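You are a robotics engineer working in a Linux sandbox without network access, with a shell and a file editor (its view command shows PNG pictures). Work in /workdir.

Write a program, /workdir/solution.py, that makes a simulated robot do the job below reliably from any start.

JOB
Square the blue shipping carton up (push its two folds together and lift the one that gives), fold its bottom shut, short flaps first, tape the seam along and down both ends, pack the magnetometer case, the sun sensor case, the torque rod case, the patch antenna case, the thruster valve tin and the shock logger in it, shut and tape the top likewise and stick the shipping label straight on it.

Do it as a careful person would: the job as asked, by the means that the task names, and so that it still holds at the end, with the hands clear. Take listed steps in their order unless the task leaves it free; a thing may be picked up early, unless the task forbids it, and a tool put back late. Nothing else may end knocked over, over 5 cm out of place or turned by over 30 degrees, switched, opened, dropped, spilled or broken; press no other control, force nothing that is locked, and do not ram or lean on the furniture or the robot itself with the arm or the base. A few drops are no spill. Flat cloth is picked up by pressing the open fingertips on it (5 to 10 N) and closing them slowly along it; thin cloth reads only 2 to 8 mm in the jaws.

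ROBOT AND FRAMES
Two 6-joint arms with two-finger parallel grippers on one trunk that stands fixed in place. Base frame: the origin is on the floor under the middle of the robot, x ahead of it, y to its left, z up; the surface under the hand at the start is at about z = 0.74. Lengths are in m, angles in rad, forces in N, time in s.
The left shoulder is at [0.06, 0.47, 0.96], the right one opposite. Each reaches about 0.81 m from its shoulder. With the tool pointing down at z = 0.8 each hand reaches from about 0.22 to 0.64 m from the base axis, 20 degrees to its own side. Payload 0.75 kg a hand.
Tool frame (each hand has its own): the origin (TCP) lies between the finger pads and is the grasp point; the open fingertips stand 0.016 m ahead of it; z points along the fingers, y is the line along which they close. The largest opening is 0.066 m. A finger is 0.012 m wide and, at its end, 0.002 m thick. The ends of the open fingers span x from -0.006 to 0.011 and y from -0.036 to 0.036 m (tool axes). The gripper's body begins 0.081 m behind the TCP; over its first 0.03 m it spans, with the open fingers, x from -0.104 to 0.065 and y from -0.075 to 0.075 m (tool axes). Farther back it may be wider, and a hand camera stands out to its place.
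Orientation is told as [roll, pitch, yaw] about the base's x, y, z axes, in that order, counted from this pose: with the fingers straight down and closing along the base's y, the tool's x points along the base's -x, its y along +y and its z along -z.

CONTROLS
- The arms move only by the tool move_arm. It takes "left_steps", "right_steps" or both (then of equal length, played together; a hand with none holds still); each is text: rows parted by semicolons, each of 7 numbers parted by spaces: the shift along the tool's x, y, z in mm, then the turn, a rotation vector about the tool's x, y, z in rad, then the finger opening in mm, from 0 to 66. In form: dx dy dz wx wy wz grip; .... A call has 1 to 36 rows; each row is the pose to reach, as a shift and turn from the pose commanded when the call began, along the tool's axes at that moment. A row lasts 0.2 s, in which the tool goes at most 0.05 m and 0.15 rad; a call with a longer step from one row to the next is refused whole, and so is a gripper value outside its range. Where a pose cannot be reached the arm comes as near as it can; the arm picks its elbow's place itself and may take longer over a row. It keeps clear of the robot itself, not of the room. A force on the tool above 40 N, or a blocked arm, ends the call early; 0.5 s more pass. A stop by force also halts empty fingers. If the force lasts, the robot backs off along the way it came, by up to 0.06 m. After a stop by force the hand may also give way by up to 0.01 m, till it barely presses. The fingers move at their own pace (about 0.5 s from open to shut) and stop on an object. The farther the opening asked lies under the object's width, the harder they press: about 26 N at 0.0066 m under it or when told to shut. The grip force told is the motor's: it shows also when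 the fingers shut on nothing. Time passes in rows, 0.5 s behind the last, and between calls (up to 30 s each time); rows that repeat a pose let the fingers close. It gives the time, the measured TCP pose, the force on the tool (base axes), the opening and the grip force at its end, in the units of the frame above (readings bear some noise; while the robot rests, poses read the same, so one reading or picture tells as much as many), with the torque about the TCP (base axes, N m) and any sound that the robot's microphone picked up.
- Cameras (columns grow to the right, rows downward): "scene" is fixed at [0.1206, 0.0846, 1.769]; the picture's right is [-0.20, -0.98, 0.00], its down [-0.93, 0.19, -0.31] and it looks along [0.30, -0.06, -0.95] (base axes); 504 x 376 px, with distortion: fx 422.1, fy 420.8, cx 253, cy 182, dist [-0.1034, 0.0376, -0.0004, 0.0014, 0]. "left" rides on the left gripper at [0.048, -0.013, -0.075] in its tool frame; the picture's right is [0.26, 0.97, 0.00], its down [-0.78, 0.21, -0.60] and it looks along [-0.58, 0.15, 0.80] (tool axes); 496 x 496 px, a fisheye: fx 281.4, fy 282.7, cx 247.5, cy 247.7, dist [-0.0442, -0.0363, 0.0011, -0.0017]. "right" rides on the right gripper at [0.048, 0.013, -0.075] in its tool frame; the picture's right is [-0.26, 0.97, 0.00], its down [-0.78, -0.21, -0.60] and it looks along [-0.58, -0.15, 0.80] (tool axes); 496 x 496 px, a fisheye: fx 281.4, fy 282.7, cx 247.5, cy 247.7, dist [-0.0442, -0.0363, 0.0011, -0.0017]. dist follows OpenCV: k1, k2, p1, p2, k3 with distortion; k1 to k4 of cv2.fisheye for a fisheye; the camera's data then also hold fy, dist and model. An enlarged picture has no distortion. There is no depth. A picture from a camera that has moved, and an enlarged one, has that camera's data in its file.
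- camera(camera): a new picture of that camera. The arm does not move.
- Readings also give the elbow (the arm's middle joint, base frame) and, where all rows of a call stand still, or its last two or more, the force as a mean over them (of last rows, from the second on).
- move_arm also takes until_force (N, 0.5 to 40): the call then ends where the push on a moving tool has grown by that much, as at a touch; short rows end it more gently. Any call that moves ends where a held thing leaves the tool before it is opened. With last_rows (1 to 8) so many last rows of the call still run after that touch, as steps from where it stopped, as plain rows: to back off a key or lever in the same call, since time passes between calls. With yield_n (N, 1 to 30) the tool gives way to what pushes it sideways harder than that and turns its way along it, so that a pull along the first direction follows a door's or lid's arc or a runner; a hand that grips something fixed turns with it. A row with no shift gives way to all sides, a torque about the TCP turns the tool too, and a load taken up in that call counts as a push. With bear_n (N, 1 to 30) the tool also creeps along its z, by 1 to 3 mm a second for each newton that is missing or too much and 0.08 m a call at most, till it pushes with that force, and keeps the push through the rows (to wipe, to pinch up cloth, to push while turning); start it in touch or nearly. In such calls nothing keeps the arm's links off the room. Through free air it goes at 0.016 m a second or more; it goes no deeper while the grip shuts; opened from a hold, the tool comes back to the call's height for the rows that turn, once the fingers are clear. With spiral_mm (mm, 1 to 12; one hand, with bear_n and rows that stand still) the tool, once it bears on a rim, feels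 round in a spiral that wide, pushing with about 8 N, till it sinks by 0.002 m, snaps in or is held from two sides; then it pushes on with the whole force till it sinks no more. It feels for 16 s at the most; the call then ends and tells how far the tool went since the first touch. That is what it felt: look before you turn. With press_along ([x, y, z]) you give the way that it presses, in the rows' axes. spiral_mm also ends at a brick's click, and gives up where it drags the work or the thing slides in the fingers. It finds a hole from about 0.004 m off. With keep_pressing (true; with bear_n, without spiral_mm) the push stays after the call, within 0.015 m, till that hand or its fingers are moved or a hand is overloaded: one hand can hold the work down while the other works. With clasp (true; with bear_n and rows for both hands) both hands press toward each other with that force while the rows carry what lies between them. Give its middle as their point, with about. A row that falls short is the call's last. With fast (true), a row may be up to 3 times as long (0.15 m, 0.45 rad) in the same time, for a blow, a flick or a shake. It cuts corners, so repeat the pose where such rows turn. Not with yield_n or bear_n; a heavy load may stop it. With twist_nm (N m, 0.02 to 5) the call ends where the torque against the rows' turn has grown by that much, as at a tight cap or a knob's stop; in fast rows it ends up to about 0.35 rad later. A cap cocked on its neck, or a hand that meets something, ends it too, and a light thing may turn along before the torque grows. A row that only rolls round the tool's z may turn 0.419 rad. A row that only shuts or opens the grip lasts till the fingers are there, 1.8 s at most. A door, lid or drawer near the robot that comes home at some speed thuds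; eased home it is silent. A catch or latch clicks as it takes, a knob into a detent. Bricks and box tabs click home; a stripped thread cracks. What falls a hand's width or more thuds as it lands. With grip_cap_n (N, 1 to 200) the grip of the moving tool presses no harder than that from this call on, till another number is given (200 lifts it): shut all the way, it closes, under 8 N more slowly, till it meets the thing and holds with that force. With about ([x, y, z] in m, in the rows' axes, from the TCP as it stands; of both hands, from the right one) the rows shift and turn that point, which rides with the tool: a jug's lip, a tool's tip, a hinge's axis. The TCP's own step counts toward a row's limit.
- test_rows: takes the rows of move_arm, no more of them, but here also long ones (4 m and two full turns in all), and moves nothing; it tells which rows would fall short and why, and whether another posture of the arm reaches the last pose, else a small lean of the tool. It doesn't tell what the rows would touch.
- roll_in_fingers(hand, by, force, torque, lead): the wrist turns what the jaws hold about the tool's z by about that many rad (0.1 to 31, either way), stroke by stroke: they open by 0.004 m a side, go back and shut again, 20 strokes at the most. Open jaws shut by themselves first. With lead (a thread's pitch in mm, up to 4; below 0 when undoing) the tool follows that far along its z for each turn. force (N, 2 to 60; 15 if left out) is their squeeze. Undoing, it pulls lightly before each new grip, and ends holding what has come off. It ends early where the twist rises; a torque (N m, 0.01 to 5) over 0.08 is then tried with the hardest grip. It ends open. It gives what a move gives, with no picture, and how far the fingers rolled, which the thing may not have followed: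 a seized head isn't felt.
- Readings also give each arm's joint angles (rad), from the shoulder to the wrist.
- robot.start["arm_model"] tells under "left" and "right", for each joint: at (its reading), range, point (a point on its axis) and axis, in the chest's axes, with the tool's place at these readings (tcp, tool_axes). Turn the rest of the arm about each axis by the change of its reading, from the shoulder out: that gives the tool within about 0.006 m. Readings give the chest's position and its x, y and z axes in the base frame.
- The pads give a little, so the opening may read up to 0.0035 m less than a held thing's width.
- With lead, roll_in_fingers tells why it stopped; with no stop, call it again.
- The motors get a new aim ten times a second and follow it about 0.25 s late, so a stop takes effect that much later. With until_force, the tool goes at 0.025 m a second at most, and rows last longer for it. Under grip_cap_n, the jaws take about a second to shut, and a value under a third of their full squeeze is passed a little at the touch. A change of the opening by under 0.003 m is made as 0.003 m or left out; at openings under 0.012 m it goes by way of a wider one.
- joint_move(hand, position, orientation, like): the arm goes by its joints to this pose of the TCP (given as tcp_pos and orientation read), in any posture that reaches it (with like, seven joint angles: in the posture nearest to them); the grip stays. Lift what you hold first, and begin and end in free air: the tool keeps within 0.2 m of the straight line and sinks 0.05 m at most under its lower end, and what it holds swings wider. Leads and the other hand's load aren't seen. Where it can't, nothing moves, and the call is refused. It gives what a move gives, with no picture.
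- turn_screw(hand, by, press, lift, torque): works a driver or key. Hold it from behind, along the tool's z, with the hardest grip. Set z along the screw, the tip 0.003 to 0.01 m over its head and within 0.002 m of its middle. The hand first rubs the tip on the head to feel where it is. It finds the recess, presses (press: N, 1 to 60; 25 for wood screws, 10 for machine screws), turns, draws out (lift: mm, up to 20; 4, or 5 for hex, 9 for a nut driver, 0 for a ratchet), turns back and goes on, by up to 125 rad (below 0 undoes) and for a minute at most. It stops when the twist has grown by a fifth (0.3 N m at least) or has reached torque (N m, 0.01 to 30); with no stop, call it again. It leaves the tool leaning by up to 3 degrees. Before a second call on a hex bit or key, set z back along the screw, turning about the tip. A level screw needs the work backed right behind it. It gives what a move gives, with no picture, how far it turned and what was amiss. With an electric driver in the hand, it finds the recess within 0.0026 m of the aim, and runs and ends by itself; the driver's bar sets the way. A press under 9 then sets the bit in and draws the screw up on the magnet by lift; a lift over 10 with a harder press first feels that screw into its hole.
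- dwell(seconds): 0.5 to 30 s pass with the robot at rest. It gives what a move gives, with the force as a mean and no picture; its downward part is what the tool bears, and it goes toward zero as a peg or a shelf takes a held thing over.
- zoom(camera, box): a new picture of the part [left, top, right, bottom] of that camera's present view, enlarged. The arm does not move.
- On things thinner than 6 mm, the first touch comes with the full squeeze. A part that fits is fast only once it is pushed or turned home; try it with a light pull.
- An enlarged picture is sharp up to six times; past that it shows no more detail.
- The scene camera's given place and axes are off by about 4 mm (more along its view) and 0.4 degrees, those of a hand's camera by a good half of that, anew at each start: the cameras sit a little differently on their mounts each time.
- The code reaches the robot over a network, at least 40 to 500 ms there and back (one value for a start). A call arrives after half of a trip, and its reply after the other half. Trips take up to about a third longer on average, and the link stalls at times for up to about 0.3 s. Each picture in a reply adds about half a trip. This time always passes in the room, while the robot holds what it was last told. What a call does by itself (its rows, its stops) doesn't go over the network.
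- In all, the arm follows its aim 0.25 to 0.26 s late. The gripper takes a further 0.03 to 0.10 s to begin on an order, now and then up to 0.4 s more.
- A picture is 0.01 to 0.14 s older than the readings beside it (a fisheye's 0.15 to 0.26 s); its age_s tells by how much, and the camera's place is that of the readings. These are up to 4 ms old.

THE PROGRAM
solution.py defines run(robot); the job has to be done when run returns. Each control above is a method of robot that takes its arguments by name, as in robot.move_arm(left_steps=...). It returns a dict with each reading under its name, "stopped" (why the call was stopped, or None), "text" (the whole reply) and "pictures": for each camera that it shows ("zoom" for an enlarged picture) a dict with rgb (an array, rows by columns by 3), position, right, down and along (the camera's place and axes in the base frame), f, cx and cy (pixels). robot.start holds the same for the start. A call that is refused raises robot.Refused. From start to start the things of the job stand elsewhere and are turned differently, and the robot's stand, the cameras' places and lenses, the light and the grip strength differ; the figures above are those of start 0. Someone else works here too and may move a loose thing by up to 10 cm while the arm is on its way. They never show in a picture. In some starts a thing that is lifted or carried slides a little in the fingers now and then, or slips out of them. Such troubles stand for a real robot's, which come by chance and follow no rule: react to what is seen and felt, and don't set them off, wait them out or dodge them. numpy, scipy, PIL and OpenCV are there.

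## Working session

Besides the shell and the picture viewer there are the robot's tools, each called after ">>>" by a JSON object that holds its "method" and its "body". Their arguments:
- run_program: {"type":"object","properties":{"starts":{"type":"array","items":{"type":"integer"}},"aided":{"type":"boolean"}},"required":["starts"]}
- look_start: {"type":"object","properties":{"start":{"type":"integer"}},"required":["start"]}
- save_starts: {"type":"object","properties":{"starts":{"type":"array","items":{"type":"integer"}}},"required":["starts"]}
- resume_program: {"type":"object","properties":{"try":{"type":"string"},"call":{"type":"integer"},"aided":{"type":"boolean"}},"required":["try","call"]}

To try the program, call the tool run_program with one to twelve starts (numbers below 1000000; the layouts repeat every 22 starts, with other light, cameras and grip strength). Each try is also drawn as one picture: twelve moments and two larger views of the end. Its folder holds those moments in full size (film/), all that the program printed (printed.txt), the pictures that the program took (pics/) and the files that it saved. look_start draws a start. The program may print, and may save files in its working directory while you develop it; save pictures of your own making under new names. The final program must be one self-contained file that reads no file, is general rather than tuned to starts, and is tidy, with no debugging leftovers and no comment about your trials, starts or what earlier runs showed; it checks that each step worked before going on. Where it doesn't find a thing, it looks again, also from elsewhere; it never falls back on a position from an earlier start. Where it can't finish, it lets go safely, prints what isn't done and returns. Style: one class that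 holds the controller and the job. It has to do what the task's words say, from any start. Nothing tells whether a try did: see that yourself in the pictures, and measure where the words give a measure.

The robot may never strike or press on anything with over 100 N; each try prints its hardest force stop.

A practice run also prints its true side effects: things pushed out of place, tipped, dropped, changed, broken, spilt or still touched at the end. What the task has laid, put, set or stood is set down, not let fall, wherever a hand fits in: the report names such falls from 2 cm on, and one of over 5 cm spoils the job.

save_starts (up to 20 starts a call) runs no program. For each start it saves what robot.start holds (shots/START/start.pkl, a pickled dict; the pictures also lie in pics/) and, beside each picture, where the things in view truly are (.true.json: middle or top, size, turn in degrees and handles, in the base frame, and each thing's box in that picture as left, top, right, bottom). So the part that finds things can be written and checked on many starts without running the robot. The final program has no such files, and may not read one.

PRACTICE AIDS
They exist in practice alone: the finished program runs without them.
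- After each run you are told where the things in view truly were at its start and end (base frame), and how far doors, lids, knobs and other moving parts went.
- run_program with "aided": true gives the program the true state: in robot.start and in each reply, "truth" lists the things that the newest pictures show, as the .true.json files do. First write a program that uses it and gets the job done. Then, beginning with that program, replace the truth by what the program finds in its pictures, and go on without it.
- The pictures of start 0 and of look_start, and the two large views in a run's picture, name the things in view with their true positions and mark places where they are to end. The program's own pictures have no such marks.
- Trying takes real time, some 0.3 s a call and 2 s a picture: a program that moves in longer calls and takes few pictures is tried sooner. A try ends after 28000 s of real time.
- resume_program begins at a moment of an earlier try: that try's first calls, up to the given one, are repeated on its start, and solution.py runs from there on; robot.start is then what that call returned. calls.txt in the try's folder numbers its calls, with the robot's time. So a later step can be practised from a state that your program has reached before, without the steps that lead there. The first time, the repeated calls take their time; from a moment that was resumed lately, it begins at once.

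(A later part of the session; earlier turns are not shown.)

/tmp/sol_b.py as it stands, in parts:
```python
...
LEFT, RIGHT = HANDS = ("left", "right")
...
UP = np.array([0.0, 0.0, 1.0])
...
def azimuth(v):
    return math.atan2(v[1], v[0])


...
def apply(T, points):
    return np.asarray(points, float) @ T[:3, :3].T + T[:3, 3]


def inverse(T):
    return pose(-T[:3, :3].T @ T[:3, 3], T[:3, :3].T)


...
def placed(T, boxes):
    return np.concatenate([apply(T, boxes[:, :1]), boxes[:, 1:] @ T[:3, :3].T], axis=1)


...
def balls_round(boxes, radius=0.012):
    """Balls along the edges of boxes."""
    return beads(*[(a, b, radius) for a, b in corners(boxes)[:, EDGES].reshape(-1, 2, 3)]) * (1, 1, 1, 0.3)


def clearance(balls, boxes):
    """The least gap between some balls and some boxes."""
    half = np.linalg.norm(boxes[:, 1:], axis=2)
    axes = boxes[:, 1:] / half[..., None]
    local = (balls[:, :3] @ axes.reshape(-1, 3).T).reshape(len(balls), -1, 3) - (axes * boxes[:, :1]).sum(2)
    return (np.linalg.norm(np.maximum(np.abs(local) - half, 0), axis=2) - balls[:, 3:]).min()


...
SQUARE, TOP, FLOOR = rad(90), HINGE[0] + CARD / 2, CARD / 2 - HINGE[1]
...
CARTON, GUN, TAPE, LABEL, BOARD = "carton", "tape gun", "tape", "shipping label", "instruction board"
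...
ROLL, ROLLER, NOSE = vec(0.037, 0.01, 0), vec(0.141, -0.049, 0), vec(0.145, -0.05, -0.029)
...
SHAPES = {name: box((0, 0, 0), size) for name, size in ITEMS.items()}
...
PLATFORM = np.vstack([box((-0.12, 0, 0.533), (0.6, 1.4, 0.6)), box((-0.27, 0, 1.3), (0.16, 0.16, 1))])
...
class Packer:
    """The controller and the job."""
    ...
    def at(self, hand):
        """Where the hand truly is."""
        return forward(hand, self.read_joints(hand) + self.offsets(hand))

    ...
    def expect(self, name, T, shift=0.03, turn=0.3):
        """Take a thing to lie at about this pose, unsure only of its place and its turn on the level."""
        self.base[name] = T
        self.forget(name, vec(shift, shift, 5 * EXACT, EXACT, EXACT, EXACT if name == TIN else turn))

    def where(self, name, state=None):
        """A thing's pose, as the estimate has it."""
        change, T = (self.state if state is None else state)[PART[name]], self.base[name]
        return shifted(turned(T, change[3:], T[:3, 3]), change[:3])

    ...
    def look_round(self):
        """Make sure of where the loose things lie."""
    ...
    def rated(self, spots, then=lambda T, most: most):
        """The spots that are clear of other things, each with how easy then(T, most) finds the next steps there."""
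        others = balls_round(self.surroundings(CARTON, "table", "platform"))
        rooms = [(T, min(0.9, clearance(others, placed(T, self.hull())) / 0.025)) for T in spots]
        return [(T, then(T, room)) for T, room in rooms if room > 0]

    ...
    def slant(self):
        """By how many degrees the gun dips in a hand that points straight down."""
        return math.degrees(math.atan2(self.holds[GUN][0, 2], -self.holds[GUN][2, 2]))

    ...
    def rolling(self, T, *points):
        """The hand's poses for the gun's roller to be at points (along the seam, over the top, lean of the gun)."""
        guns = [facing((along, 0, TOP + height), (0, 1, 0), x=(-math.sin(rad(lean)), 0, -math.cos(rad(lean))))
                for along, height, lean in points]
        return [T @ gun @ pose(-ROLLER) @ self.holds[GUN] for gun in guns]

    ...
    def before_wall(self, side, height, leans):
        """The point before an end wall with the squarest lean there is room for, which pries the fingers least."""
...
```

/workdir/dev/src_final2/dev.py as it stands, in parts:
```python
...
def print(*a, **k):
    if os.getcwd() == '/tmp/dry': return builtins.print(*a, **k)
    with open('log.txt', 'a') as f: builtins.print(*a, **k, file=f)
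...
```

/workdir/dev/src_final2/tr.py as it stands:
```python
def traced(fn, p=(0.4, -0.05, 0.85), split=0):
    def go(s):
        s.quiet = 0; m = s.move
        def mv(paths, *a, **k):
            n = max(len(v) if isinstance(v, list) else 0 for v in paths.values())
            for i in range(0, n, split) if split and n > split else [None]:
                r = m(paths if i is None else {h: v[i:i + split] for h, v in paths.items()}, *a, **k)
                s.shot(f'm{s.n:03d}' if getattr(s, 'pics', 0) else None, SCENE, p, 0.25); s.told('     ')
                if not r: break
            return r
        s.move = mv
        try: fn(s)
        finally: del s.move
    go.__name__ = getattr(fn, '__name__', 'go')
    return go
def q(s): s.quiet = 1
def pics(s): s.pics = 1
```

View /tmp/a.png

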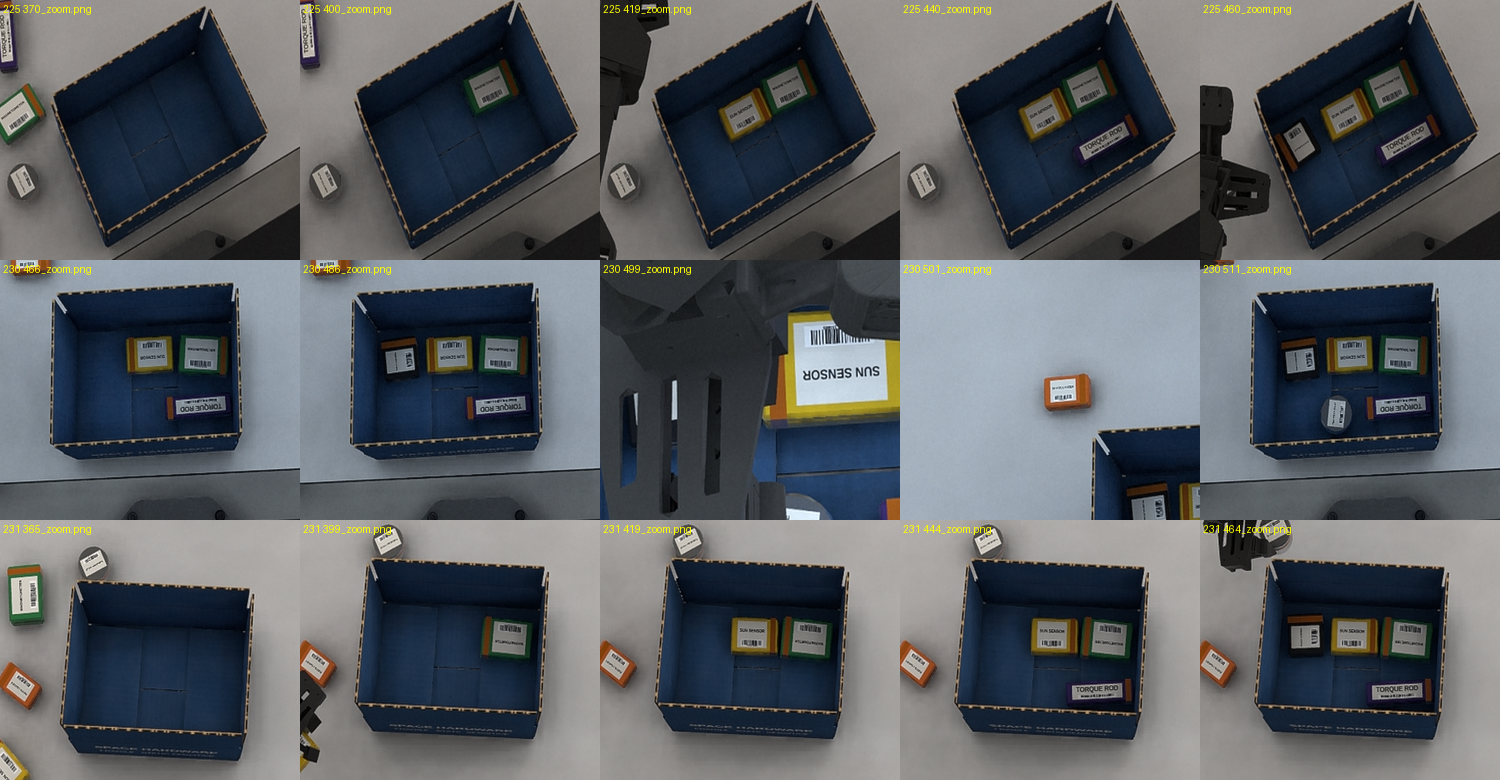

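```bash
cd /workdir/src; cat y.py mk.sh dryall.sh dry.py; sed -n 1,12p 55_carry.py; grep -n "def easiest" -A48 30_motion.py; grep -n "def ease_of(" -A18 *.py | cut -d- -f3-
```

```text
def run(robot, first=0, load=None, last=99):
    def go(s):
        for i, (words, *step) in list(enumerate(s.steps()))[first:last + 1]:
            print('==', i, words); ok = s.attempt(*step); s.told(); s.checkpoint('s%d' % i)
            if not ok:
                print('NOT DONE', words); builtins.print('NOT DONE', words)
                if step[0] != s.finish_taping: break
            if i in (4, 6, 7, 15): T = s.where(CARTON); print('NOTE %.2f,%.2f,%d' % (*T[:2, 3], round(math.degrees(azimuth(T[:3, 0])))), '')
            if i == 13: s.park(*HANDS)
            if i in (6, 13, 15, 18): s.shot('p%02d' % i, SCENE, s.where(CARTON)[:3, 3] + UP * 0.04, 0.17)
        s.attempt(s.clear_hands)
    stages(robot, go, load=load)
#!/bin/bash
cd /workdir/src; cat [0-8][0-9]_*.py dev.py tr.py "$@" > ../solution.py
#!/bin/bash
# dryall.sh [starts]: last lines of dry runs
for s in ${@:-0 1 2 3 4 5 6 7 8 9 10 11 12 13 14 15 16 17 18 19 20 21}; do echo $s; done | OMP_NUM_THREADS=1 OPENBLAS_NUM_THREADS=1 xargs -P2 -I{} sh -c '/workdir/src/dry.py {} > /tmp/dry/out{}.txt 2>&1'
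for s in ${@:-0 1 2 3 4 5 6 7 8 9 10 11 12 13 14 15 16 17 18 19 20 21}; do echo "$s: $(grep '^==' /tmp/dry/out$s.txt | tail -1) $(grep -h 'Mishap\|Failed\|Error\|JUMP\|^NOTE' /tmp/dry/out$s.txt | head -${N:-3} | tr '\n' ' ') $(tail -1 /tmp/dry/out$s.txt | cut -c1-16)"; done
#!/usr/bin/env python3
# dry run of solution.py on an ideal robot that always sees what it expects: checks reach, clearance and row sizes
import sys, pickle, json, os, numpy as np
st=int(sys.argv[1]); os.environ['DRY']=f'start{st}'; exec(open(os.environ.get('SOL','/workdir/solution.py')).read())
S0=pickle.load(open(f'/workdir/shots/{st}/start.pkl','rb')); TR={t['name']:t for t in json.load(open(f'/workdir/shots/{st}/pics/000_scene.true.json'))['things']}
class R:
    class Refused(Exception): pass
    def __init__(s): s.start=dict(S0); s.t=0
    def rep(s):
        r={k:v for k,v in s.start.items() if k!='pictures'}; r.update(stopped=None,time=s.t,text=''); p=s.p
        for h in HANDS:
            if h not in p.joints: continue
            T=backed(forward(h,p.joints[h]),TIP); r[h+'_tcp_pos']=list(T[:3,3]); r[h+'_orientation']=list(Rotation.from_matrix(T[:3,:3]@FINGERS_DOWN).as_euler('xyz')); r[h+'_joint angles']=list(np.insert(p.joints[h]*JOINT_SIGN[h],2,0)); r[h+'_finger_gap']=p.grip[h]
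        return r
    def move_arm(s,**k): s.t+=0.2*max(len(v.split(';')) for n,v in k.items() if 'steps' in n)+0.7; return s.rep()
    def joint_move(s,**k): return s.rep()
    def dwell(s,seconds): s.t+=seconds; return s.rep()
    def zoom(s,camera,box):
        p=dict(s.start['pictures'][camera])
        if camera in HANDS: T=forward(camera,s.p.joints[camera])@s.p.mounts[camera]; p.update(position=T[:3,3],right=T[:3,0],down=T[:3,1],along=T[:3,2])
        return dict(s.rep(),pictures={'zoom':p})
_init=Dev.__init__
def init(s,robot,*a): robot.p=s; _init(s,robot,*a)
Dev.__init__=init; Dev.fit=lambda s,n,v,r,*a:(1,s.state.copy(),s.doubt.copy()); Dev.told=lambda s,t='':None
_send=Packer.send
def send(s,rows,**o):
    for h in rows:
        d=np.abs(np.diff([s.joints[h]]+[q for q,_ in rows[h]],axis=0)).max()
        if d>0.45: print('JUMP',h,d)
    return _send(s,rows,**o)
Packer.send=send
def layout():
    A=pickle.load(open('/workdir/dev/layouts.pkl','rb'))
    if not os.environ.get('LAY'): return A[st]
    g=np.random.default_rng(int(os.environ['LAY']))
    while 1:
        a,b,c=g.integers(22,size=3); L=dict(A[a]); dy=A[a]['foot'][1]-A[b]['foot'][1]; dx=A[a]['edge']-A[b]['edge']
        L[CARTON]=np.add(A[b][CARTON],(dx*g.random(),dy,0))+g.normal(0,(0.012,0.015,5)); L[GUN]=np.add(A[a][GUN],g.normal(0,(0.012,0.015,8))); L[LABEL]=np.add(A[a][LABEL],g.normal(0,(0.01,0.01,10)))
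        x,y,t=L[CARTON]; u=-heading(rad(t)); B=[placed(facing(vec(x,y,TABLE)-u*0.085,np.cross(UP,u),x=u),carton_boxes(rad(2),np.zeros(4),0))]
        if corners(B[0])[...,0].min()<L['edge']-0.06: continue
        B+=[placed(upright((*L['foot'][:2],TABLE+0.002),L['foot'][2]),SHAPES[BOARD]),placed(upright((*L[GUN][:2],TABLE+0.029),rad(L[GUN][2])),SHAPES[GUN]),placed(upright((*L[LABEL][:2],TABLE+0.075),rad(L[LABEL][2]+90)),FEEDER)]
        if min(clearance(balls_round(B[i]),B[j]) for i,j in((0,1),(0,2),(2,3),(0,3)))<0.008: continue
        for n in g.permutation(list(ITEMS)):
            n=str(n)
            for _ in range(200):
                c=g.integers(22); m=list(ITEMS)[g.integers(6)]; p=np.add(A[c][m],(0,A[a]['foot'][1]-A[c]['foot'][1],0))+g.normal(0,(0.008,0.008,90))
                b=placed(upright((*p[:2],TABLE+HEIGHTS[n]),rad(p[2])),SHAPES[n])
                if L['edge']+0.035<p[0]<0.68 and -0.18<p[1]<0.51 and clearance(balls_round(b),np.vstack(B))>0.018: L[n]=p; B.append(b); break
            else: break
        else: print('LAYOUT',{k[:4]:np.round(v,3).tolist() for k,v in L.items()}); return L
def survey(s):
    L=layout(); s.park(RIGHT,LEFT); x,y,a=L[CARTON]; u=-heading(rad(a)); s.forget(FOLDS,[.003]*5,(rad(2),0,0,0,0)); s.expect(CARTON,facing(vec(x,y,TABLE)-u*0.085,np.cross(UP,u),x=u))
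    for n in (*ITEMS,GUN,LABEL): x,y,a=L[n]; s.expect(n,upright((x,y,TABLE+HEIGHTS[n]),rad(a+90*(n==LABEL))))
    s.fixtures['feeder']=placed(s.where(LABEL),FEEDER); s.edge=L['edge']; s.expect(BOARD,upright((*L['foot'][:2],TABLE+0.002),L['foot'][2]))
Dev.survey=survey; Dev.calibrate=lambda s:None
if len(sys.argv)<3: Dev.show=lambda s,t='':None
if os.path.exists('/workdir/src/dry_more.py'): exec(open('/workdir/src/dry_more.py').read())
os.makedirs('/tmp/dry',exist_ok=True); os.chdir('/tmp/dry'); r=R(); run(r); print('dry end',st,r.t)

    # ------------------------------------------------------------ moving the carton

    def hull(self):
        """The box round the square carton with its upper flaps straight, in its own frame."""
        points = corners(carton_boxes(SQUARE, np.zeros(4), self.lower_flaps)).reshape(-1, 3)
        return box((points.min(0) + points.max(0)) / 2, np.ptp(points, axis=0))

    def resting(self, T, lift=0.0):
        """A pose of the carton, raised or lowered until its lowest point is so high over the table."""
        return shifted(T, UP * (TABLE + lift - corners(placed(T, self.hull()))[..., 2].min()))

278:    def easiest(self, what, choices, paths, *but, least=0, most=0.9, **hand_as):
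279-        """Of several choices the one whose paths, given for each hand, are easiest; the earlier of equal ones.
280-
281-        Gives that choice and, for each hand, the joint angles to begin with; self.ease tells how easy it is.
282-        """
283-        gaps = {hand: self.room(hand, *HANDS, *but, **hand_as) for hand in HANDS}
284-        self.ease, best = least, None
285-        for choice in choices:
286-            if self.ease >= most:
287-                break
288-            tried = {hand: rehearse(hand, poses, gaps[hand], least=self.ease) for hand, poses in paths(choice).items()}
289-            ease = min(most, *[ease for ease, _ in tried.values()])
290-            if ease > self.ease * (1.05 if best else 1):
291-                self.ease, best = ease, (choice, {hand: q for hand, (_, q) in tried.items()})
292-        if not best:
293-            raise Failed(f"there is no room to {what}")
294-        return best
295-
296-    def ease_of(self, *searches, most=0.9):
297-        """How easy the hardest of several things is, each given as the choices and paths for easiest()."""
298-        try:
299-            for choices, paths, opening in searches:
300-                self.easiest("", choices, paths, CARTON, opening=opening, most=most)
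301-                most = self.ease
302-        except Failed:
303-            return 0
304-        return most
30_motion.py:296:    def ease_of(self, *searches, most=0.9):
        """How easy the hardest of several things is, each given as the choices and paths for easiest()."""
        try:
            for choices, paths, opening in searches:
                self.easiest("", choices, paths, CARTON, opening=opening, most=most)
                most = self.ease
        except Failed:
            return 0
        return most
```

```bash
cd /workdir; ls -d runs/1[56]*_start* | awk -F start '{m=$2%22; if(m==2||m==11||m==14) print $0, m}'; cat src/yr.py; sed -n 1,155p src/dev.py | grep -n "def \|class "
```

```text
runs/152_start178 2
runs/152_start187 11
runs/153_start187 11
runs/154_start190 14
runs/154_start200 2
runs/159_start209 11
runs/159_start212 14
runs/160_start156 2
runs/161_start222 2
runs/161_start231 11

_run = run
def run(robot):
    for f in sorted(glob.glob('/workdir/runs/*/s[0-9]*.pkl'))[::-1]:
        d = pickle.load(open(f, 'rb'))
        if 'last' in d and np.allclose(d['last'][1:], np.r_[robot.start['left_tcp_pos'], robot.start['right_tcp_pos']], atol=0.002) and -1 < robot.start['time'] - d['last'][0] < 12:
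            k = int(re.search(r's(\d+).pkl', f).group(1)); return _run(robot, k + 1, 's%d' % k, k + MORE)
    builtins.print('no checkpoint')
7:def print(*a, **k):
11:class Dev(Packer):
12:    def __init__(s, robot, resumed=False):
16:    def note(s, r):
18:    def call(s, control, **k):
24:    def show(s, tag=''):
29:    def save(s, name):
31:    def checkpoint(s, name): s.last = np.r_[s.reading['time'], s.reading['left_tcp_pos'], s.reading['right_tcp_pos']]; s.save(name)
32:    def restore(s, path):
37:    def view(s, camera, points=None, margin=0.03):
39:    def drawn(s, name, view, state):
44:    def fit(s, name, view, reach, *a):
50:    def shot(s, name, cam=SCENE, p=None, r=0.22):
54:    def told(s, tag=''):
57:    def rep(s, name=None, p=(0.38, -0.02, 0.9), r=0.22): s.show(); s.shot(name, SCENE, p, r); s.told(name or '')
58:    def move(s, paths, speed=0.15, rest=0, **o):
60:    def easiest(s, what, *a, **k):
63:def stages(robot, *steps, load=None):
80:def why(s, hand, poses, *but, opening=None):
92:def brief(c): return [brief(v) for v in c] if isinstance(c, tuple) else c if isinstance(c, str) else 'T' if np.ndim(c) > 1 else np.round(c, 3).tolist()
93:def easiest_dev(s, what, choices, paths, *but, **k):
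107:def travel_dev(s, *a, **k):
112:def upper_side_dev(s, T):
120:def looks_like_dev(s, name, points, camera=SCENE, margin=0.03):
129:def slide_flat_dev(s): print('NOTE slide_flat', s.where(CARTON)[:2, 3]); r = Packer.slide_flat(s); print('NOTE to', s.where(CARTON)[:2, 3]); return r
132:def see_held_dev(s, name, *a):
138:def find_edge_dev(s):
147:def end_is_bare_dev(s, hand, side):
153:def before_wall_dev(s, *a):
```

```bash
cd /workdir; sed -n 145,156p src/dev.py; for r in 159_start209 160_start156; do echo "#### $r"; awk '/^== 14/{f=1} /^== 15/{f=0} f' runs/$r/log.txt | tail -42 | cut -c1-200 | head -30; done; grep -n "def room" -A32 src/30_motion.py; grep -n "GUN:" -A4 src/05_shapes.py; grep -n "^ROLLER\|^GUN_HOLD\|^GUN_GRASP\|^NOSE\|^ROLL\b\|^TAPE_DEPTHS" src/*.py
```

```text
Dev.find_edge = find_edge_dev

def end_is_bare_dev(s, hand, side):
    r = Packer.end_is_bare(s, hand, side); print('END', hand, 'BARE' if r else 'taped', s.views[-1]['n'])
    if not os.environ.get('DRY'): Image.fromarray(s.views[-1]['rgb']).save('w%04d_%s.png' % (s.views[-1]['n'], hand))
    return r
Dev.end_is_bare = end_is_bare_dev

def before_wall_dev(s, *a):
    r = Packer.before_wall(s, *a); print('LEAN', r); return r
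Dev.before_wall = before_wall_dev
#### 159_start209
#### 160_start156
[499] t=1205 mv | l [ 0.285 -0.06   0.847] e[ 14 -11  35] F[ 2  5 21] g65.7 | r [ 0.578 -0.261  0.911] e[ 5 -7  0] F[ 2 -2 -7] g22.9/22
[502] t=1223 mv | l [ 0.285 -0.06   0.847] e[ 14 -11  35] F[ 3  4 22] g65.7 | r [ 0.478 -0.192  1.052] e[ 3 -1  0] F[ 8  3 -3] g21.7/22
[503] t=1225 mv | l [ 0.285 -0.06   0.847] e[ 14 -11  35] F[ 3  4 22] g65.7 | r [ 0.459 -0.18   1.059] e[2 0 0] F[ 6  2 -4] g21.7/21
  [505] fit tape right 0.78 [ 0.47  -0.192  1.012] 132.8  [-0.8 -0.1  0.3 -0.2  1.6  0.9]
[506] t=1227 mv | l [ 0.285 -0.061  0.847] e[ 14 -11  35] F[ 3  4 22] g65.7 | r [ 0.459 -0.18   1.058] e[2 0 1] F[-6 -2 -6] g21.7/22
[507] t=1229 mv | l [ 0.285 -0.061  0.847] e[ 14 -11  35] F[ 4  4 21] g65.7 | r [ 0.459 -0.18   1.042] e[2 0 0] F[ 1 -1  0] g21.7/22
      <508 rip>
[508] t=1230 mv | l [ 0.285 -0.061  0.847] e[ 14 -11  35] F[ 4  3 21] g65.7 | r [ 0.459 -0.18   1.042] e[3 0 2] F[0 0 1] g21.7/22
[509] t=1231 mv | l [ 0.285 -0.061  0.847] e[ 14 -11  35] F[ 4  3 21] g65.7 | r [ 0.46  -0.18   1.041] e[3 0 5] F[2 0 4] g21.7/22
[510] t=1232 mv | l [ 0.285 -0.061  0.847] e[ 14 -11  35] F[ 3  3 21] g65.7 | r [ 0.461 -0.179  1.041] e[4 0 8] F[2 0 6] g21.7/22
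[511] t=1233 mv | l [ 0.285 -0.061  0.847] e[ 14 -11  35] F[ 4  3 20] g65.7 | r [ 0.461 -0.179  1.04 ] e[ 5  1 10] F[2 0 6] g21.7/22
[512] t=1234 mv | l [ 0.285 -0.061  0.847] e[ 14 -11  35] F[ 3  2 21] g65.7 | r [ 0.462 -0.179  1.04 ] e[ 6  0 13] F[1 0 9] g21.7/22
      <513 rip, rip, rip, rip, rip>
[513] t=1240 mv | l [ 0.285 -0.061  0.847] e[ 14 -11  35] F[ 3  4 22] g65.7 | r [ 0.381 -0.128  1.043] e[ 3  1 18] F[5 2 4] g22.0/22
[514] t=1245 mv | l [ 0.357 -0.047  0.888] e[0 0 1] F[ 2 -2  2] g40.0 | r [ 0.38  -0.127  1.043] e[ 2  1 18] F[5 3 4] g22.0/22
[515] t=1247 mv | l [ 0.356 -0.042  0.845] e[ 3 -3 23] F[-5  8 18] g38.7 | r [ 0.38  -0.127  1.043] e[ 2  1 18] F[4 2 2] g22.0/22
      <516 rip, rip, rip, rip>
      <517 rip, rip>
[518] t=1268 mv | l [ 0.356 -0.043  0.845] e[ 4 -4 24] F[-4  9 19] g38.7 | r [0.09  0.058 1.016] e[-2  0  0] F[ 4 -7 -6] g21.7/22
LEAN [ 0.155 -0.005 66.   ]
LEAN [ 0.155 -0.048 66.   ]
[519] t=1273 mv | l [ 0.356 -0.043  0.846] e[ 4 -4 24] F[-4  8 19] g38.7 | r [0.066 0.075 0.946] e[2 0 3] F[ 5 -7 -2] g21.7/22
  [521] fit tape right 0.58 [0.102 0.043 0.945] -34.3  [-0.9 -0.2  0.3 -0.3  1.7  0.9]
[522] t=1276 mv | l [ 0.356 -0.043  0.846] e[ 4 -4 24] F[-3  7 19] g38.7 | r [0.071 0.071 0.943] e[-1 -1 -1] F[-3  8 -6] g21.7/22
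[523] t=1278 mv | l [ 0.356 -0.043  0.845] e[ 4 -4 24] F[-4  8 18] g38.7 | r [0.082 0.064 0.942] e[-1 -1 -2] F[-4  8 -6] g21.7/22
[524] t=1279 mv | l [ 0.356 -0.043  0.845] e[ 4 -4 24] F[-4  8 18] g38.7 | r [0.085 0.062 0.943] e[-1 -1 -1] F[-4  8 -6] g21.7/22
[525] t=1280 mv | l [ 0.356 -0.043  0.845] e[ 4 -4 24] F[-3  7 19] g38.7 | r [0.085 0.061 0.943] e[-3  0 -1] F[-4  8 -6] g21.7/22
[526] t=1281 mv | l [ 0.356 -0.043  0.845] e[ 4 -4 24] F[-3  6 17] g38.7 | r [0.086 0.06  0.943] e[-5  0 -1] F[-4  9 -6] g21.7/22
[527] t=1282 mv | l [ 0.356 -0.044  0.846] e[ 4 -4 24] F[-2  6 18] g38.7 | r [0.088 0.059 0.943] e[-5  1 -1] F[-6  8 -6] g22.0/22
[528] t=1283 mv | l [ 0.356 -0.044  0.846] e[ 4 -4 24] F[-2  6 18] g38.7 | r [0.09  0.057 0.943] e[-6  1 -1] F[-7 10 -7] g22.0/22
186:    def room(self, hand, *but, opening=None, laden=True):
187-        """A function of the arm's joint angles: its gap to all but the things named. An arm named counts as parked."""
188-        boxes, other = self.surroundings(*but), OTHER[hand]
189-        posture = self.parks[other] if other in but else self.posture(other)
190-        other = arm_balls(other, posture, self.grip[other], *self.held[other])
191-
192-        def gap(q):
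193-            balls = arm_balls(hand, q, self.grip[hand] if opening is None else opening, *self.held[hand] * laden)
194-            return min(clearance(balls, boxes), (cdist(balls[:, :3], other[:, :3]) - balls[:, 3:] - other[:, 3]).min())
195-        return gap
196-
197-    def way(self, hand, goal, opening, margin):
198-        """The shortest clear way to some joint angles that is found among postures round its two ends."""
199-        start, gap = self.posture(hand), self.room(hand, opening=opening)
200-        ends = [(forward(hand, q), q, gap(q)) for q in (start, goal)]
201-
202-        def clear(q):
203-            T = forward(hand, q)
204-            needed = min(margin, *[own - 0.004 + 6 * margin * np.dot(apart(T, end), (1, 0.1)) for end, _, own in ends])
205-            return joint_room(q) > 0.03 and gap(q) > needed
206-
207-        def stops():
208-            for end, q, _ in ends:
209-                for by in (0.06, 0.12, 0.2):
210-                    for T in (backed(end, by), shifted(end, UP * by), shifted(backed(end, by), UP * by)):
211-                        yield solve(hand, T, q)
212-            for _ in range(60):
213-                q = start + (goal - start) * self.random.random()
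214-                q[:3] += (self.parks[hand] - q)[:3] * self.random.random(3) ** 2
215-                yield q + self.random.normal(0, 0.2, 6)
216-
217-        nodes, checked, more = [start, goal], {}, stops()
218-        while True:
150:HEIGHTS = {GUN: 0.029, LABEL: 0.075, BOARD: 0.002, **{name: size[2] / 2 for name, size in ITEMS.items()}}
151-
152-# The label's feeder, in the label's frame; the robot's own stand; the corners of the part of the table to search.
153-FEEDER = box((0.028, 0, -0.039), (0.125, 0.125, 0.074))
154-PLATFORM = np.vstack([box((-0.12, 0, 0.533), (0.6, 1.4, 0.6)), box((-0.27, 0, 1.3), (0.16, 0.16, 1))])
--
160:    turns = {GUN: [pitched(-21.6) @ rolled(-90), pitched(-6.7) @ rolled(90), pitched(-3.6) @ rolled(180)], TIN: []}
161-    turns = [pose(), *turns.get(name, [rolled(90), pitched(90)])]
162-    return [shifted(T, UP * (TABLE - corners(placed(T, SHAPES[name]))[..., 2].min())) for T in turns]
src/05_shapes.py:86:TAPE_DEPTHS = np.linspace(0.008, 0.032, 9)  # how far under the top of an end wall the tape is looked for
src/05_shapes.py:130:ROLL, ROLLER, NOSE = vec(0.037, 0.01, 0), vec(0.141, -0.049, 0), vec(0.145, -0.05, -0.029)
src/05_shapes.py:134:GUN_GRASP = facing((-0.046, -0.0175, -0.01), -UP, x=(1, 0, 0))
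src/05_shapes.py:135:GUN_HOLD = turned(GUN_GRASP, (0, -rad(GUN_PITCH), 0), backed(GUN_GRASP, TIP)[:3, 3])awk: fatal: cannot open file `runs/159_start209/log.txt' for reading: No such file or directory
```

```bash
cd /workdir; python3 dev/walls2.py 161 231; sed -n 560,680p runs/161_start231/calls.txt | tr '\n' ';' | sed 's/move_arm/m/g'
```

```text
560 1352.2 s m;561 1353.3 s dwell;562 1353.4 s zoom;563 1354.6 s dwell;564 1354.7 s zoom;565 1362.3 s m;566 1362.4 s zoom;567 1362.6 s zoom;568 1370.8 s m;569 1371.8 s m;570 1376.3 s m;571 1378.7 s m;572 1378.8 s zoom;573 1386.0 s m;574 1387.0 s dwell;575 1387.2 s zoom;576 1390.1 s m;577 1391.5 s m;578 1392.7 s m;579 1398.1 s m;580 1399.3 s m;581 1403.6 s m;582 1405.0 s m;583 1406.1 s dwell;584 1406.2 s zoom;585 1414.3 s m;586 1415.3 s m;587 1423.2 s m;588 1427.6 s m;589 1428.7 s dwell;590 1428.8 s zoom;591 1430.1 s m;592 1432.1 s m;593 1433.1 s m;594 1434.1 s m;595 1435.1 s m;596 1436.1 s m;597 1439.1 s m;598 1446.9 s m;599 1454.7 s m;600 1458.5 s m;601 1460.5 s m;602 1461.6 s dwell;603 1461.7 s zoom;604 1463.1 s m;605 1464.5 s m;606 1465.5 s m;607 1466.5 s m;608 1467.5 s m;609 1473.5 s m;610 1481.3 s m;611 1482.1 s m;612 1484.5 s m;613 1492.3 s m;614 1500.2 s m;615 1506.3 s m;616 1511.6 s m;617 1512.7 s dwell;618 1512.8 s zoom;619 1514.5 s m;620 1516.3 s m;621 1517.3 s m;622 1518.3 s m;623 1519.3 s m;624 1520.3 s m;625 1521.3 s m;626 1524.7 s m;627 1530.3 s m;628 1534.1 s m;629 1535.8 s m;630 1542.5 s m;631 1550.3 s m;632 1552.7 s m;633 1552.8 s zoom;634 1553.0 s zoom;635 1561.2 s m;636 1562.2 s m;637 1563.3 s dwell;638 1563.4 s zoom;639 1570.0 s m;640 1571.2 s m;641 1576.2 s m;642 1578.5 s m;643 1580.2 s m;644 1587.3 s m;645 1587.4 s zoom;646 1587.6 s zoom;647 1595.2 s m;648 1596.2 s dwell;649 1596.3 s zoom;650 1597.6 s dwell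;651 1597.7 s zoom;652 1605.2 s m;653 1605.3 s zoom;654 1612.8 s m;655 1613.9 s dwell;656 1614.0 s zoom;657 1615.2 s dwell;658 1615.3 s zoom;659 1622.8 s m;660 1622.9 s zoom;661 1623.2 s zoom;662 1631.1 s m;663 1632.1 s m;664 1636.5 s m;665 1638.9 s m;666 1639.0 s zoom;667 1646.1 s m;668 1647.2 s dwell;669 1647.3 s zoom;670 1650.2 s m;671 1651.7 s m;672 1652.8 s m;673 1658.3 s m;674 1659.5 s m;675 1663.7 s m;676 1665.1 s m;677 1666.2 s dwell;678 1666.3 s zoom;679 1674.4 s m;680 1676.0 s m;
```

View /tmp/a.png

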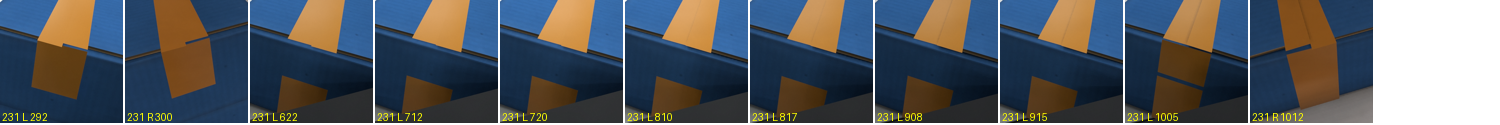

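```bash
cd /workdir/src; cat dry_more.py; cat > /tmp/probe.py <<'E'
_so = Packer.slide_open
def so(s, places, ease):
    if ease == s.ease_of_taping and s.lower_flaps:
        s.look_round(); T0 = s.where(CARTON); out = []
        spots = s.rated(s.spots(places), ease)
        for T, e in sorted(spots, key=lambda t: -t[1])[:14]:
            s.expect(CARTON, T); hold = s.holds[GUN]
            l = [Packer.before_wall(s, 1, h, (82, 78, 74, 70, 66, 62))[2] for h in (-0.005, -0.048)]
            cl = [clearance(balls_round(placed(s.rolling(T, (0.135, h, lean))[0] @ inverse(hold), SHAPES[GUN])), PLATFORM) for h, lean in zip((-0.005, -0.048), l)]
            builtins.print('SPOT %.3f %.2f %d ease %.2f leans' % (*T[:2, 3], round(math.degrees(azimuth(T[:3, 0]))), e), l, np.round(cl, 3))
        s.expect(CARTON, T0); _so(s, places, ease); T = s.where(CARTON)
        builtins.print('SPOT chosen %.3f %.2f %d' % (*T[:2, 3], round(math.degrees(azimuth(T[:3, 0])))), 'edge', s.edge, 'gun', s.where(GUN)[:2, 3]); sys.exit()
    return _so(s, places, ease)
Packer.slide_open = so
E
cat [0-8][0-9]_*.py dev.py tr.py y.py /tmp/probe.py > /tmp/sol_b.py; SOL=/tmp/sol_b.py N=4 ./dryall.sh 2 11 14 0 >/dev/null; for s in 2 11 14 0; do echo "-- $s"; grep -h "^SPOT\|Error" /tmp/dry/out$s.txt; done
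```

```text
import textwrap
_SRC=open(os.environ.get('SOL','/workdir/solution.py')).read()
def patch(name,*pairs):
    i=_SRC.index('    def '+name+'('); m=re.search(r'\n(    def |    # ---|\S)',_SRC[i+8:]); src=textwrap.dedent(_SRC[i:i+8+m.start()])
    for a,b in pairs:
        assert a in src,(name,a); src=src.replace(a,b)
    exec(src,globals()); setattr(Packer,name,globals()[name])
patch('lift_fold',(' and span() > LENGTH + WIDTH - 0.015',''),(' and 0.005 < before - span() < 0.028',''))
_roll=Packer.roll
Packer.roll=lambda s,*a,**k:_roll(s,*a,**k) or True
patch('press_roller',('(trails(point + inward * depth) - free > (0.009, 0.0004)).any()','trails(point + inward * depth) is not None and depth > 0.03'))
Packer.looks_like=lambda s,n,p,*a,**k:np.full(len(p),float(n==TAPE))
patch('pick',('abs(self.gap(hand) - width) > 0.006','False'))
Packer.gap=lambda s,h:max(s.reading[h+'_finger_gap'],{GUN:0.0216,LABEL:0,None:0}.get(s.holding[h],min(ITEMS.get(s.holding[h],(0,0))[:2])))
patch('grasp_handle',('abs(self.gap(RIGHT) - 0.022) > 0.004','False'))

Packer.line_up=lambda s:None
Packer.upper_side=Dev.upper_side=lambda s,T: round(T[2,2])
-- 2
SPOT 0.325 -0.10 145 ease 0.90 leans [np.float64(74.0), np.float64(66.0)] [0.006 0.003]
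SPOT 0.350 -0.10 140 ease 0.59 leans [np.float64(70.0), np.float64(66.0)] [0.036 0.003]
SPOT 0.325 -0.07 145 ease 0.52 leans [np.float64(70.0), np.float64(66.0)] [0.007 0.003]
SPOT 0.325 -0.13 140 ease 0.48 leans [np.float64(74.0), np.float64(66.0)] [0.011 0.003]
SPOT 0.325 -0.10 140 ease 0.42 leans [np.float64(66.0), np.float64(66.0)] [0.012 0.003]
SPOT 0.325 -0.13 145 ease 0.34 leans [np.float64(74.0), np.float64(66.0)] [0.006 0.003]
SPOT 0.350 -0.13 145 ease 0.32 leans [np.float64(78.0), np.float64(66.0)] [0.029 0.003]
SPOT 0.350 -0.10 145 ease 0.29 leans [np.float64(78.0), np.float64(66.0)] [0.029 0.003]
SPOT 0.350 -0.07 145 ease 0.22 leans [np.float64(70.0), np.float64(66.0)] [0.03  0.003]
SPOT 0.350 -0.13 140 ease 0.21 leans [np.float64(78.0), np.float64(66.0)] [0.029 0.003]
SPOT 0.380 -0.13 145 ease 0.20 leans [np.float64(78.0), np.float64(66.0)] [0.029 0.006]
SPOT 0.380 -0.10 145 ease 0.20 leans [np.float64(78.0), np.float64(66.0)] [0.029 0.006]
SPOT 0.380 -0.07 145 ease 0.20 leans [np.float64(74.0), np.float64(66.0)] [0.036 0.006]
SPOT 0.350 -0.13 135 ease 0.18 leans [np.float64(70.0), np.float64(66.0)] [0.041 0.004]
SPOT chosen 0.325 -0.10 145 edge 0.2440000000000001 gun [ 0.443 -0.341]
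-- 11
SPOT 0.350 -0.13 140 ease 0.90 leans [np.float64(78.0), np.float64(66.0)] [0.029 0.003]
SPOT 0.325 -0.13 145 ease 0.90 leans [np.float64(74.0), np.float64(66.0)] [0.006 0.003]
SPOT 0.325 -0.10 145 ease 0.90 leans [np.float64(74.0), np.float64(66.0)] [0.006 0.003]
SPOT 0.325 -0.13 140 ease 0.88 leans [np.float64(74.0), np.float64(66.0)] [0.011 0.003]
SPOT 0.325 -0.16 145 ease 0.74 leans [np.float64(74.0), np.float64(66.0)] [0.006 0.003]
SPOT 0.325 -0.16 140 ease 0.63 leans [np.float64(78.0), np.float64(66.0)] [0.011 0.003]
SPOT 0.350 -0.10 140 ease 0.59 leans [np.float64(70.0), np.float64(66.0)] [0.036 0.003]
SPOT 0.350 -0.13 135 ease 0.52 leans [np.float64(70.0), np.float64(66.0)] [0.041 0.004]
SPOT 0.325 -0.07 145 ease 0.52 leans [np.float64(70.0), np.float64(66.0)] [0.007 0.003]
SPOT 0.350 -0.16 135 ease 0.46 leans [np.float64(78.0), np.float64(66.0)] [0.029 0.004]
SPOT 0.380 -0.13 135 ease 0.46 leans [np.float64(70.0), np.float64(66.0)] [0.047 0.018]
SPOT 0.325 -0.10 140 ease 0.42 leans [np.float64(66.0), np.float64(66.0)] [0.012 0.003]
SPOT 0.350 -0.16 140 ease 0.36 leans [np.float64(78.0), np.float64(66.0)] [0.029 0.003]
SPOT 0.350 -0.13 145 ease 0.32 leans [np.float64(78.0), np.float64(66.0)] [0.029 0.003]
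SPOT chosen 0.350 -0.13 140 edge 0.18200000000000005 gun [ 0.488 -0.341]
-- 14
SPOT 0.325 -0.07 145 ease 0.52 leans [np.float64(70.0), np.float64(66.0)] [0.007 0.003]
SPOT 0.350 -0.07 145 ease 0.22 leans [np.float64(70.0), np.float64(66.0)] [0.03  0.003]
SPOT 0.380 -0.10 145 ease 0.20 leans [np.float64(78.0), np.float64(66.0)] [0.029 0.006]
SPOT 0.380 -0.07 145 ease 0.20 leans [np.float64(74.0), np.float64(66.0)] [0.036 0.006]
SPOT 0.325 -0.10 140 ease 0.17 leans [np.float64(66.0), np.float64(66.0)] [0.012 0.003]
SPOT 0.350 -0.10 145 ease 0.05 leans [np.float64(78.0), np.float64(66.0)] [0.029 0.003]
SPOT 0.325 -0.10 145 ease 0.01 leans [np.float64(74.0), np.float64(66.0)] [0.006 0.003]
SPOT 0.350 -0.13 140 ease 0.00 leans [np.float64(78.0), np.float64(66.0)] [0.029 0.003]
SPOT 0.350 -0.10 140 ease 0.00 leans [np.float64(70.0), np.float64(66.0)] [0.036 0.003]
SPOT 0.350 -0.07 140 ease 0.00 leans [np.float64(62.0), np.float64(62.0)] [0.036 0.008]
SPOT 0.350 -0.13 135 ease 0.00 leans [np.float64(70.0), np.float64(66.0)] [0.041 0.004]
SPOT 0.350 -0.10 135 ease 0.00 leans [np.float64(62.0), np.float64(62.0)] [0.043 0.009]
SPOT 0.350 -0.07 135 ease 0.00 leans [np.float64(62.0), np.float64(62.0)] [0.043 0.009]
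SPOT 0.350 -0.13 145 ease 0.00 leans [np.float64(78.0), np.float64(66.0)] [0.029 0.003]
SPOT chosen 0.325 -0.07 145 edge 0.2480000000000001 gun [ 0.434 -0.305]
-- 0
SPOT 0.350 -0.13 140 ease 0.90 leans [np.float64(78.0), np.float64(66.0)] [0.029 0.003]
SPOT 0.350 -0.16 140 ease 0.90 leans [np.float64(78.0), np.float64(66.0)] [0.029 0.003]
SPOT 0.350 -0.16 135 ease 0.90 leans [np.float64(78.0), np.float64(66.0)] [0.029 0.004]
SPOT 0.350 -0.19 135 ease 0.90 leans [np.float64(78.0), np.float64(66.0)] [0.029 0.004]
SPOT 0.380 -0.16 135 ease 0.90 leans [np.float64(78.0), np.float64(66.0)] [0.033 0.018]
SPOT 0.325 -0.19 140 ease 0.90 leans [np.float64(78.0), np.float64(66.0)] [0.011 0.003]
SPOT 0.325 -0.13 145 ease 0.90 leans [np.float64(74.0), np.float64(66.0)] [0.006 0.003]
SPOT 0.325 -0.16 145 ease 0.90 leans [np.float64(74.0), np.float64(66.0)] [0.006 0.003]
SPOT 0.325 -0.10 145 ease 0.90 leans [np.float64(74.0), np.float64(66.0)] [0.006 0.003]
SPOT 0.325 -0.16 140 ease 0.90 leans [np.float64(78.0), np.float64(66.0)] [0.011 0.003]
SPOT 0.325 -0.19 145 ease 0.89 leans [np.float64(74.0), np.float64(66.0)] [0.006 0.003]
SPOT 0.325 -0.13 140 ease 0.88 leans [np.float64(74.0), np.float64(66.0)] [0.011 0.003]
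SPOT 0.350 -0.19 140 ease 0.86 leans [np.float64(78.0), np.float64(66.0)] [0.029 0.003]
SPOT 0.410 -0.16 130 ease 0.69 leans [np.float64(70.0), np.float64(66.0)] [0.072 0.053]
SPOT chosen 0.350 -0.13 140 edge 0.20200000000000007 gun [ 0.42  -0.412]
```

```bash
cd /workdir/src; sed -n 126,150p 05_shapes.py; grep -n "def balls_round" -A14 *.py | cut -d- -f3-; grep -n "def clearance" -A10 *.py| cut -d- -f3-; sed -n 60,90p 55_carry.py; cd ..; awk '/^== 15/{f=1} f' runs/160_start156/log.txt | grep -A16 "^LEAN.*-0.048" | cut -c1-12,72-200 | head -40;  awk '/^== 14/{f=1} /^== 15/{f=0} f' runs/160_start156/log.txt | tail -14 | cut -c1-16,72-200; grep "^END\|^NOTE" runs/160_start156/log.txt
```

```text
BOARD_FIGURES = np.vstack([box((0, -0.1, 0.045), (0.0004, 0.095, 0.069)),
                           [[(0, 0.101, 0.0495), (0, 0.0313, 0.0117), (0, 0, 0.0145), (0, 0.0163, -0.012)]]])

# The tape gun's frame has x from its handle to its roller, and z up while it lies right side up.
ROLL, ROLLER, NOSE = vec(0.037, 0.01, 0), vec(0.141, -0.049, 0), vec(0.145, -0.05, -0.029)
HANDLE_END = vec(-0.085, -0.0175, 0)
GUN_PITCH, DANGLING = 50, 114  # the degrees by which it dips when held for taping, and when hung by its handle's end
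STEEP = 70  # the steepest that it is tipped onto its nose
GUN_GRASP = facing((-0.046, -0.0175, -0.01), -UP, x=(1, 0, 0))
GUN_HOLD = turned(GUN_GRASP, (0, -rad(GUN_PITCH), 0), backed(GUN_GRASP, TIP)[:3, 3])

# Each thing's boxes, those of them whose outline is looked for, and the height of its middle over the table.
SHAPES = {name: box((0, 0, 0), size) for name, size in ITEMS.items()}
SHAPES[TIN] = drum((0, 0, 0), ITEMS[TIN][0] / 2, ITEMS[TIN][2])
SHAPES[LABEL] = box((0, 0, 0), LABEL_SIZE)
SHAPES[BOARD] = placed(pitched(29), box((0.05, 0, 0.15), (0.1, 0.42, 0.305)))
SHAPES[GUN] = np.vstack([box((-0.0866, -0.017, 0.001), (0.13, 0.0185, 0.03)), drum(ROLL, 0.053, 0.0535),
                         drum(ROLLER, 0.0115, 0.0565, 8),
                         placed(upright((0.092, 0.016, 0), rad(-61)), box((0, 0, 0), (0.078, 0.001, 0.053))),
                         placed(upright((0.13, -0.029, 0), rad(-29)), box((0, 0, 0), (0.045, 0.001, 0.053)))])
GUN_PLATE = box((0.06, -0.018, -0.029), (0.19, 0.08, 0.002))  # its grey side plate, which hardly shows
OUTLINES = {**SHAPES, **{name: box((0, 0, 0), np.subtract(size, 0.0016)) for name, size in ITEMS.items()},
            TIN: drum((0, 0, ITEMS[TIN][2] / 2 - 0.0005), ITEMS[TIN][0] / 2, 0.001),
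            BOARD: placed(pitched(29), BOARD_FIGURES)}
HEIGHTS = {GUN: 0.029, LABEL: 0.075, BOARD: 0.002, **{name: size[2] / 2 for name, size in ITEMS.items()}}
05_shapes.py:45:def balls_round(boxes, radius=0.012):
    """Balls along the edges of boxes."""
    return beads(*[(a, b, radius) for a, b in corners(boxes)[:, EDGES].reshape(-1, 2, 3)]) * (1, 1, 1, 0.3)


def clearance(balls, boxes):
    """The least gap between some balls and some boxes."""
    half = np.linalg.norm(boxes[:, 1:], axis=2)
    axes = boxes[:, 1:] / half[..., None]
    local = (balls[:, :3] @ axes.reshape(-1, 3).T).reshape(len(balls), -1, 3) - (axes * boxes[:, :1]).sum(2)
    return (np.linalg.norm(np.maximum(np.abs(local) - half, 0), axis=2) - balls[:, 3:]).min()


FINGER = beads(*[((0, 0.001, -0.006), (side * 0.013, 0.009, -0.045), 0.007) for side in (-1, 1)],
               *[((side * 0.017, 0.013, -0.064), (side * 0.01, 0.012, -0.085), 0.012) for side in (-1, 1)])
05_shapes.py:50:def clearance(balls, boxes):
    """The least gap between some balls and some boxes."""
    half = np.linalg.norm(boxes[:, 1:], axis=2)
    axes = boxes[:, 1:] / half[..., None]
    local = (balls[:, :3] @ axes.reshape(-1, 3).T).reshape(len(balls), -1, 3) - (axes * boxes[:, :1]).sum(2)
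    return (np.linalg.norm(np.maximum(np.abs(local) - half, 0), axis=2) - balls[:, 3:]).min()


FINGER = beads(*[((0, 0.001, -0.006), (side * 0.013, 0.009, -0.045), 0.007) for side in (-1, 1)],
               *[((side * 0.017, 0.013, -0.064), (side * 0.01, 0.012, -0.085), 0.012) for side in (-1, 1)])
RAIL = corners(box((0, 0, -0.107), (0.035, 0.148, 0.021)))[0]
            wanted = wanted - 0.15 if hard_to_clasp else 0.4
            if hard_to_clasp and upside_down:
                self.slide_shut(self.rated(self.spots(ACROSS, 180), self.ease_of_clasping))
            elif hard_to_clasp:
                self.slide_lying()
            else:
                spots = (self.rated(self.spots(ACROSS, 90, -90), self.ease_of_clasping) if upside_down
                         else self.rated(self.spots(ACROSS), *then))
                self.carry(spots, self.clasps, CLASP, CLASP, lift=0.04, squeeze=10)
        raise Failed("the carton doesn't get turned over")

    def slide(self, spots, *how):
        """Slide the carton to the best of some rated spots, or half of the way if the hands can't follow it there."""
        return self.carry(spots + [(blend(self.where(CARTON), T, 0.5), 0.7 * ease) for T, ease in spots], *how)

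    def slide_lying(self):
        """Nudge the carton on its side to where both hands can clasp it."""
        def grasps(side, start, _):
            up = start[2, :3]
            tip, way = vec(side * (LENGTH / 2 + CARD + 0.005), 0, 0) + up * 0.03, -side * vec(1, 0, 0)
            hands = [facing(tip, way * math.sin(rad(tilt)) - up * math.cos(rad(tilt)), y=(0, 0, sign))
                     for tilt in (55, 42, 68, 30) for sign in (1, -1)]
            return [turned(H, way * swivel, tip) for swivel in (0, 0.6, -0.6) for H in hands]

        T = self.where(CARTON)
        off = wrap(SQUARE - azimuth(T[:3, 0]))
        spots = [shifted(turned(T, UP * turn, T[:3, 3]), heading(SQUARE - off + turn / 2) * by)
                 for by in (0, 0.04, -0.04, 0.08, -0.08, 0.12, -0.12)
                 for turn in (off, off / 2, 0, off + 0.12, off - 0.12)]
        self.slide(self.rated(spots, self.ease_of_clasping), grasps, CLASP, CLASP)

LEAN [ 0.155
[607] t=15144 | r [0.062 0.075 0.934] e[ 2 -1  1] F[ 6 -7 -2] g21.7/21
  [609] fit -0.3  1.6  0.9]
  [611] fit -0.3  1.6  0.9]
[612] t=15184 | r [0.064 0.073 0.934] e[-1  0  2] F[-4  9 -5] g21.7/21
[613] t=15204 | r [0.076 0.064 0.93 ] e[-1 -1 -2] F[-4  8 -7] g21.7/22
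[614] t=15214 | r [0.078 0.063 0.93 ] e[-1 -1 -3] F[-4  8 -7] g21.7/21
[615] t=15224 | r [0.08  0.061 0.93 ] e[-1 -1 -2] F[-4  8 -7] g21.7/22
[616] t=15234 | r [0.081 0.06  0.931] e[-3 -1 -2] F[-4  8 -8] g21.7/22
[617] t=15244 | r [0.082 0.059 0.931] e[-5  0 -1] F[-5  9 -6] g21.7/22
[618] t=15254 | r [0.083 0.058 0.932] e[-6  0 -1] F[-6 10 -7] g22.0/22
[619] t=15264 | r [0.085 0.056 0.932] e[-7  0 -1] F[-6 10 -6] g22.0/22
[620] t=15274 | r [0.087 0.054 0.932] e[-7  0 -1] F[-7 10 -6] g22.6/22
      <621 r
[621] t=15301 | r [0.094 0.054 0.913] e[-10   5  13] F[-6  6  8] g22.6/22
[622] t=15341 | r [0.099 0.053 0.943] e[ 4 -1  3] F[ 5 -2 -6] g21.7/21
      <623 s
[527] t=1282 mv 7 | r [0.088 0.059 0.943] e[-5  1 -1] F[-6  8 -6] g22.0/22
[528] t=1283 mv 7 | r [0.09  0.057 0.943] e[-6  1 -1] F[-7 10 -7] g22.0/22
[529] t=1284 mv 7 | r [0.092 0.057 0.943] e[-7  2  0] F[-8  8 -6] g22.3/22
      <530 snap,
[530] t=1288 mv 1 | r [0.096 0.058 0.915] e[-6  5 14] F[-5  1  9] g23.2/22
[531] t=1292 mv 1 | r [0.1   0.056 0.942] e[ 4 -1  2] F[ 4 -2 -6] g21.7/22
      <532 snap>
[532] t=1296 mv 1 | r [0.114 0.044 1.078] e[-1 -1  1] F[ 0  0 -7] g21.7/22
[533] t=1297 mv 0 | r [0.113 0.044 1.079] e[-1 -1  2] F[ 0  1 -7] g21.7/22
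  easiest hold t7, -1.3])}
[536] t=1313 mv [ 0.521 -0.218  1.068] e[2 0 1] F[-7 -2 -7] g21.7/22
  [537] fit cart 90. 90.] 
 truth None 
checkpoint s14 c
NOTE 0.35,0.00,90 
END left taped 247
END right taped 254
NOTE 0.32,-0.08,148 
NOTE 0.35,-0.00,92 
END left BARE 555
END left taped 646
END right taped 653
NOTE 0.33,-0.10,148 
```

```bash
cd /workdir/src; cat > yw.py <<'E'

_ts = Packer.tape_stretch
def ts(s, point, inward, firmer, onward):
    r = _ts(s, point, inward, firmer, onward)
    if inward[0] < 0 and s.lower_flaps:
        G = inverse(s.where(CARTON)) @ s.at(RIGHT) @ inverse(s.holds[GUN])
        print('WALL aim', np.round(r, 4), 'roller', np.round(apply(G, ROLLER) - UP * TOP, 4), 'slant %.1f' % s.slant(), s.heard)
    return r
Packer.tape_stretch = ts
_run = run
def run(robot): _run(robot, 0, None, 15)
E
./mk.sh y.py yw.py; cp ../solution.py /tmp/sol_b.py; SOL=/tmp/sol_b.py N=4 ./dryall.sh 11; grep WALL /tmp/dry/out11.txt
```

```text
11: == 15 put the gun back and check the tape NOTE 0.35,0.00,90  NOTE 0.32,-0.13,140  NOTE 0.42,0.04,90  NOTE 0.35,-0.13,140   dry end 11 1235.
WALL aim [ 0.119 -0.048 66.   ] roller [ 0.119 -0.    -0.048] slant 50.0 []
```

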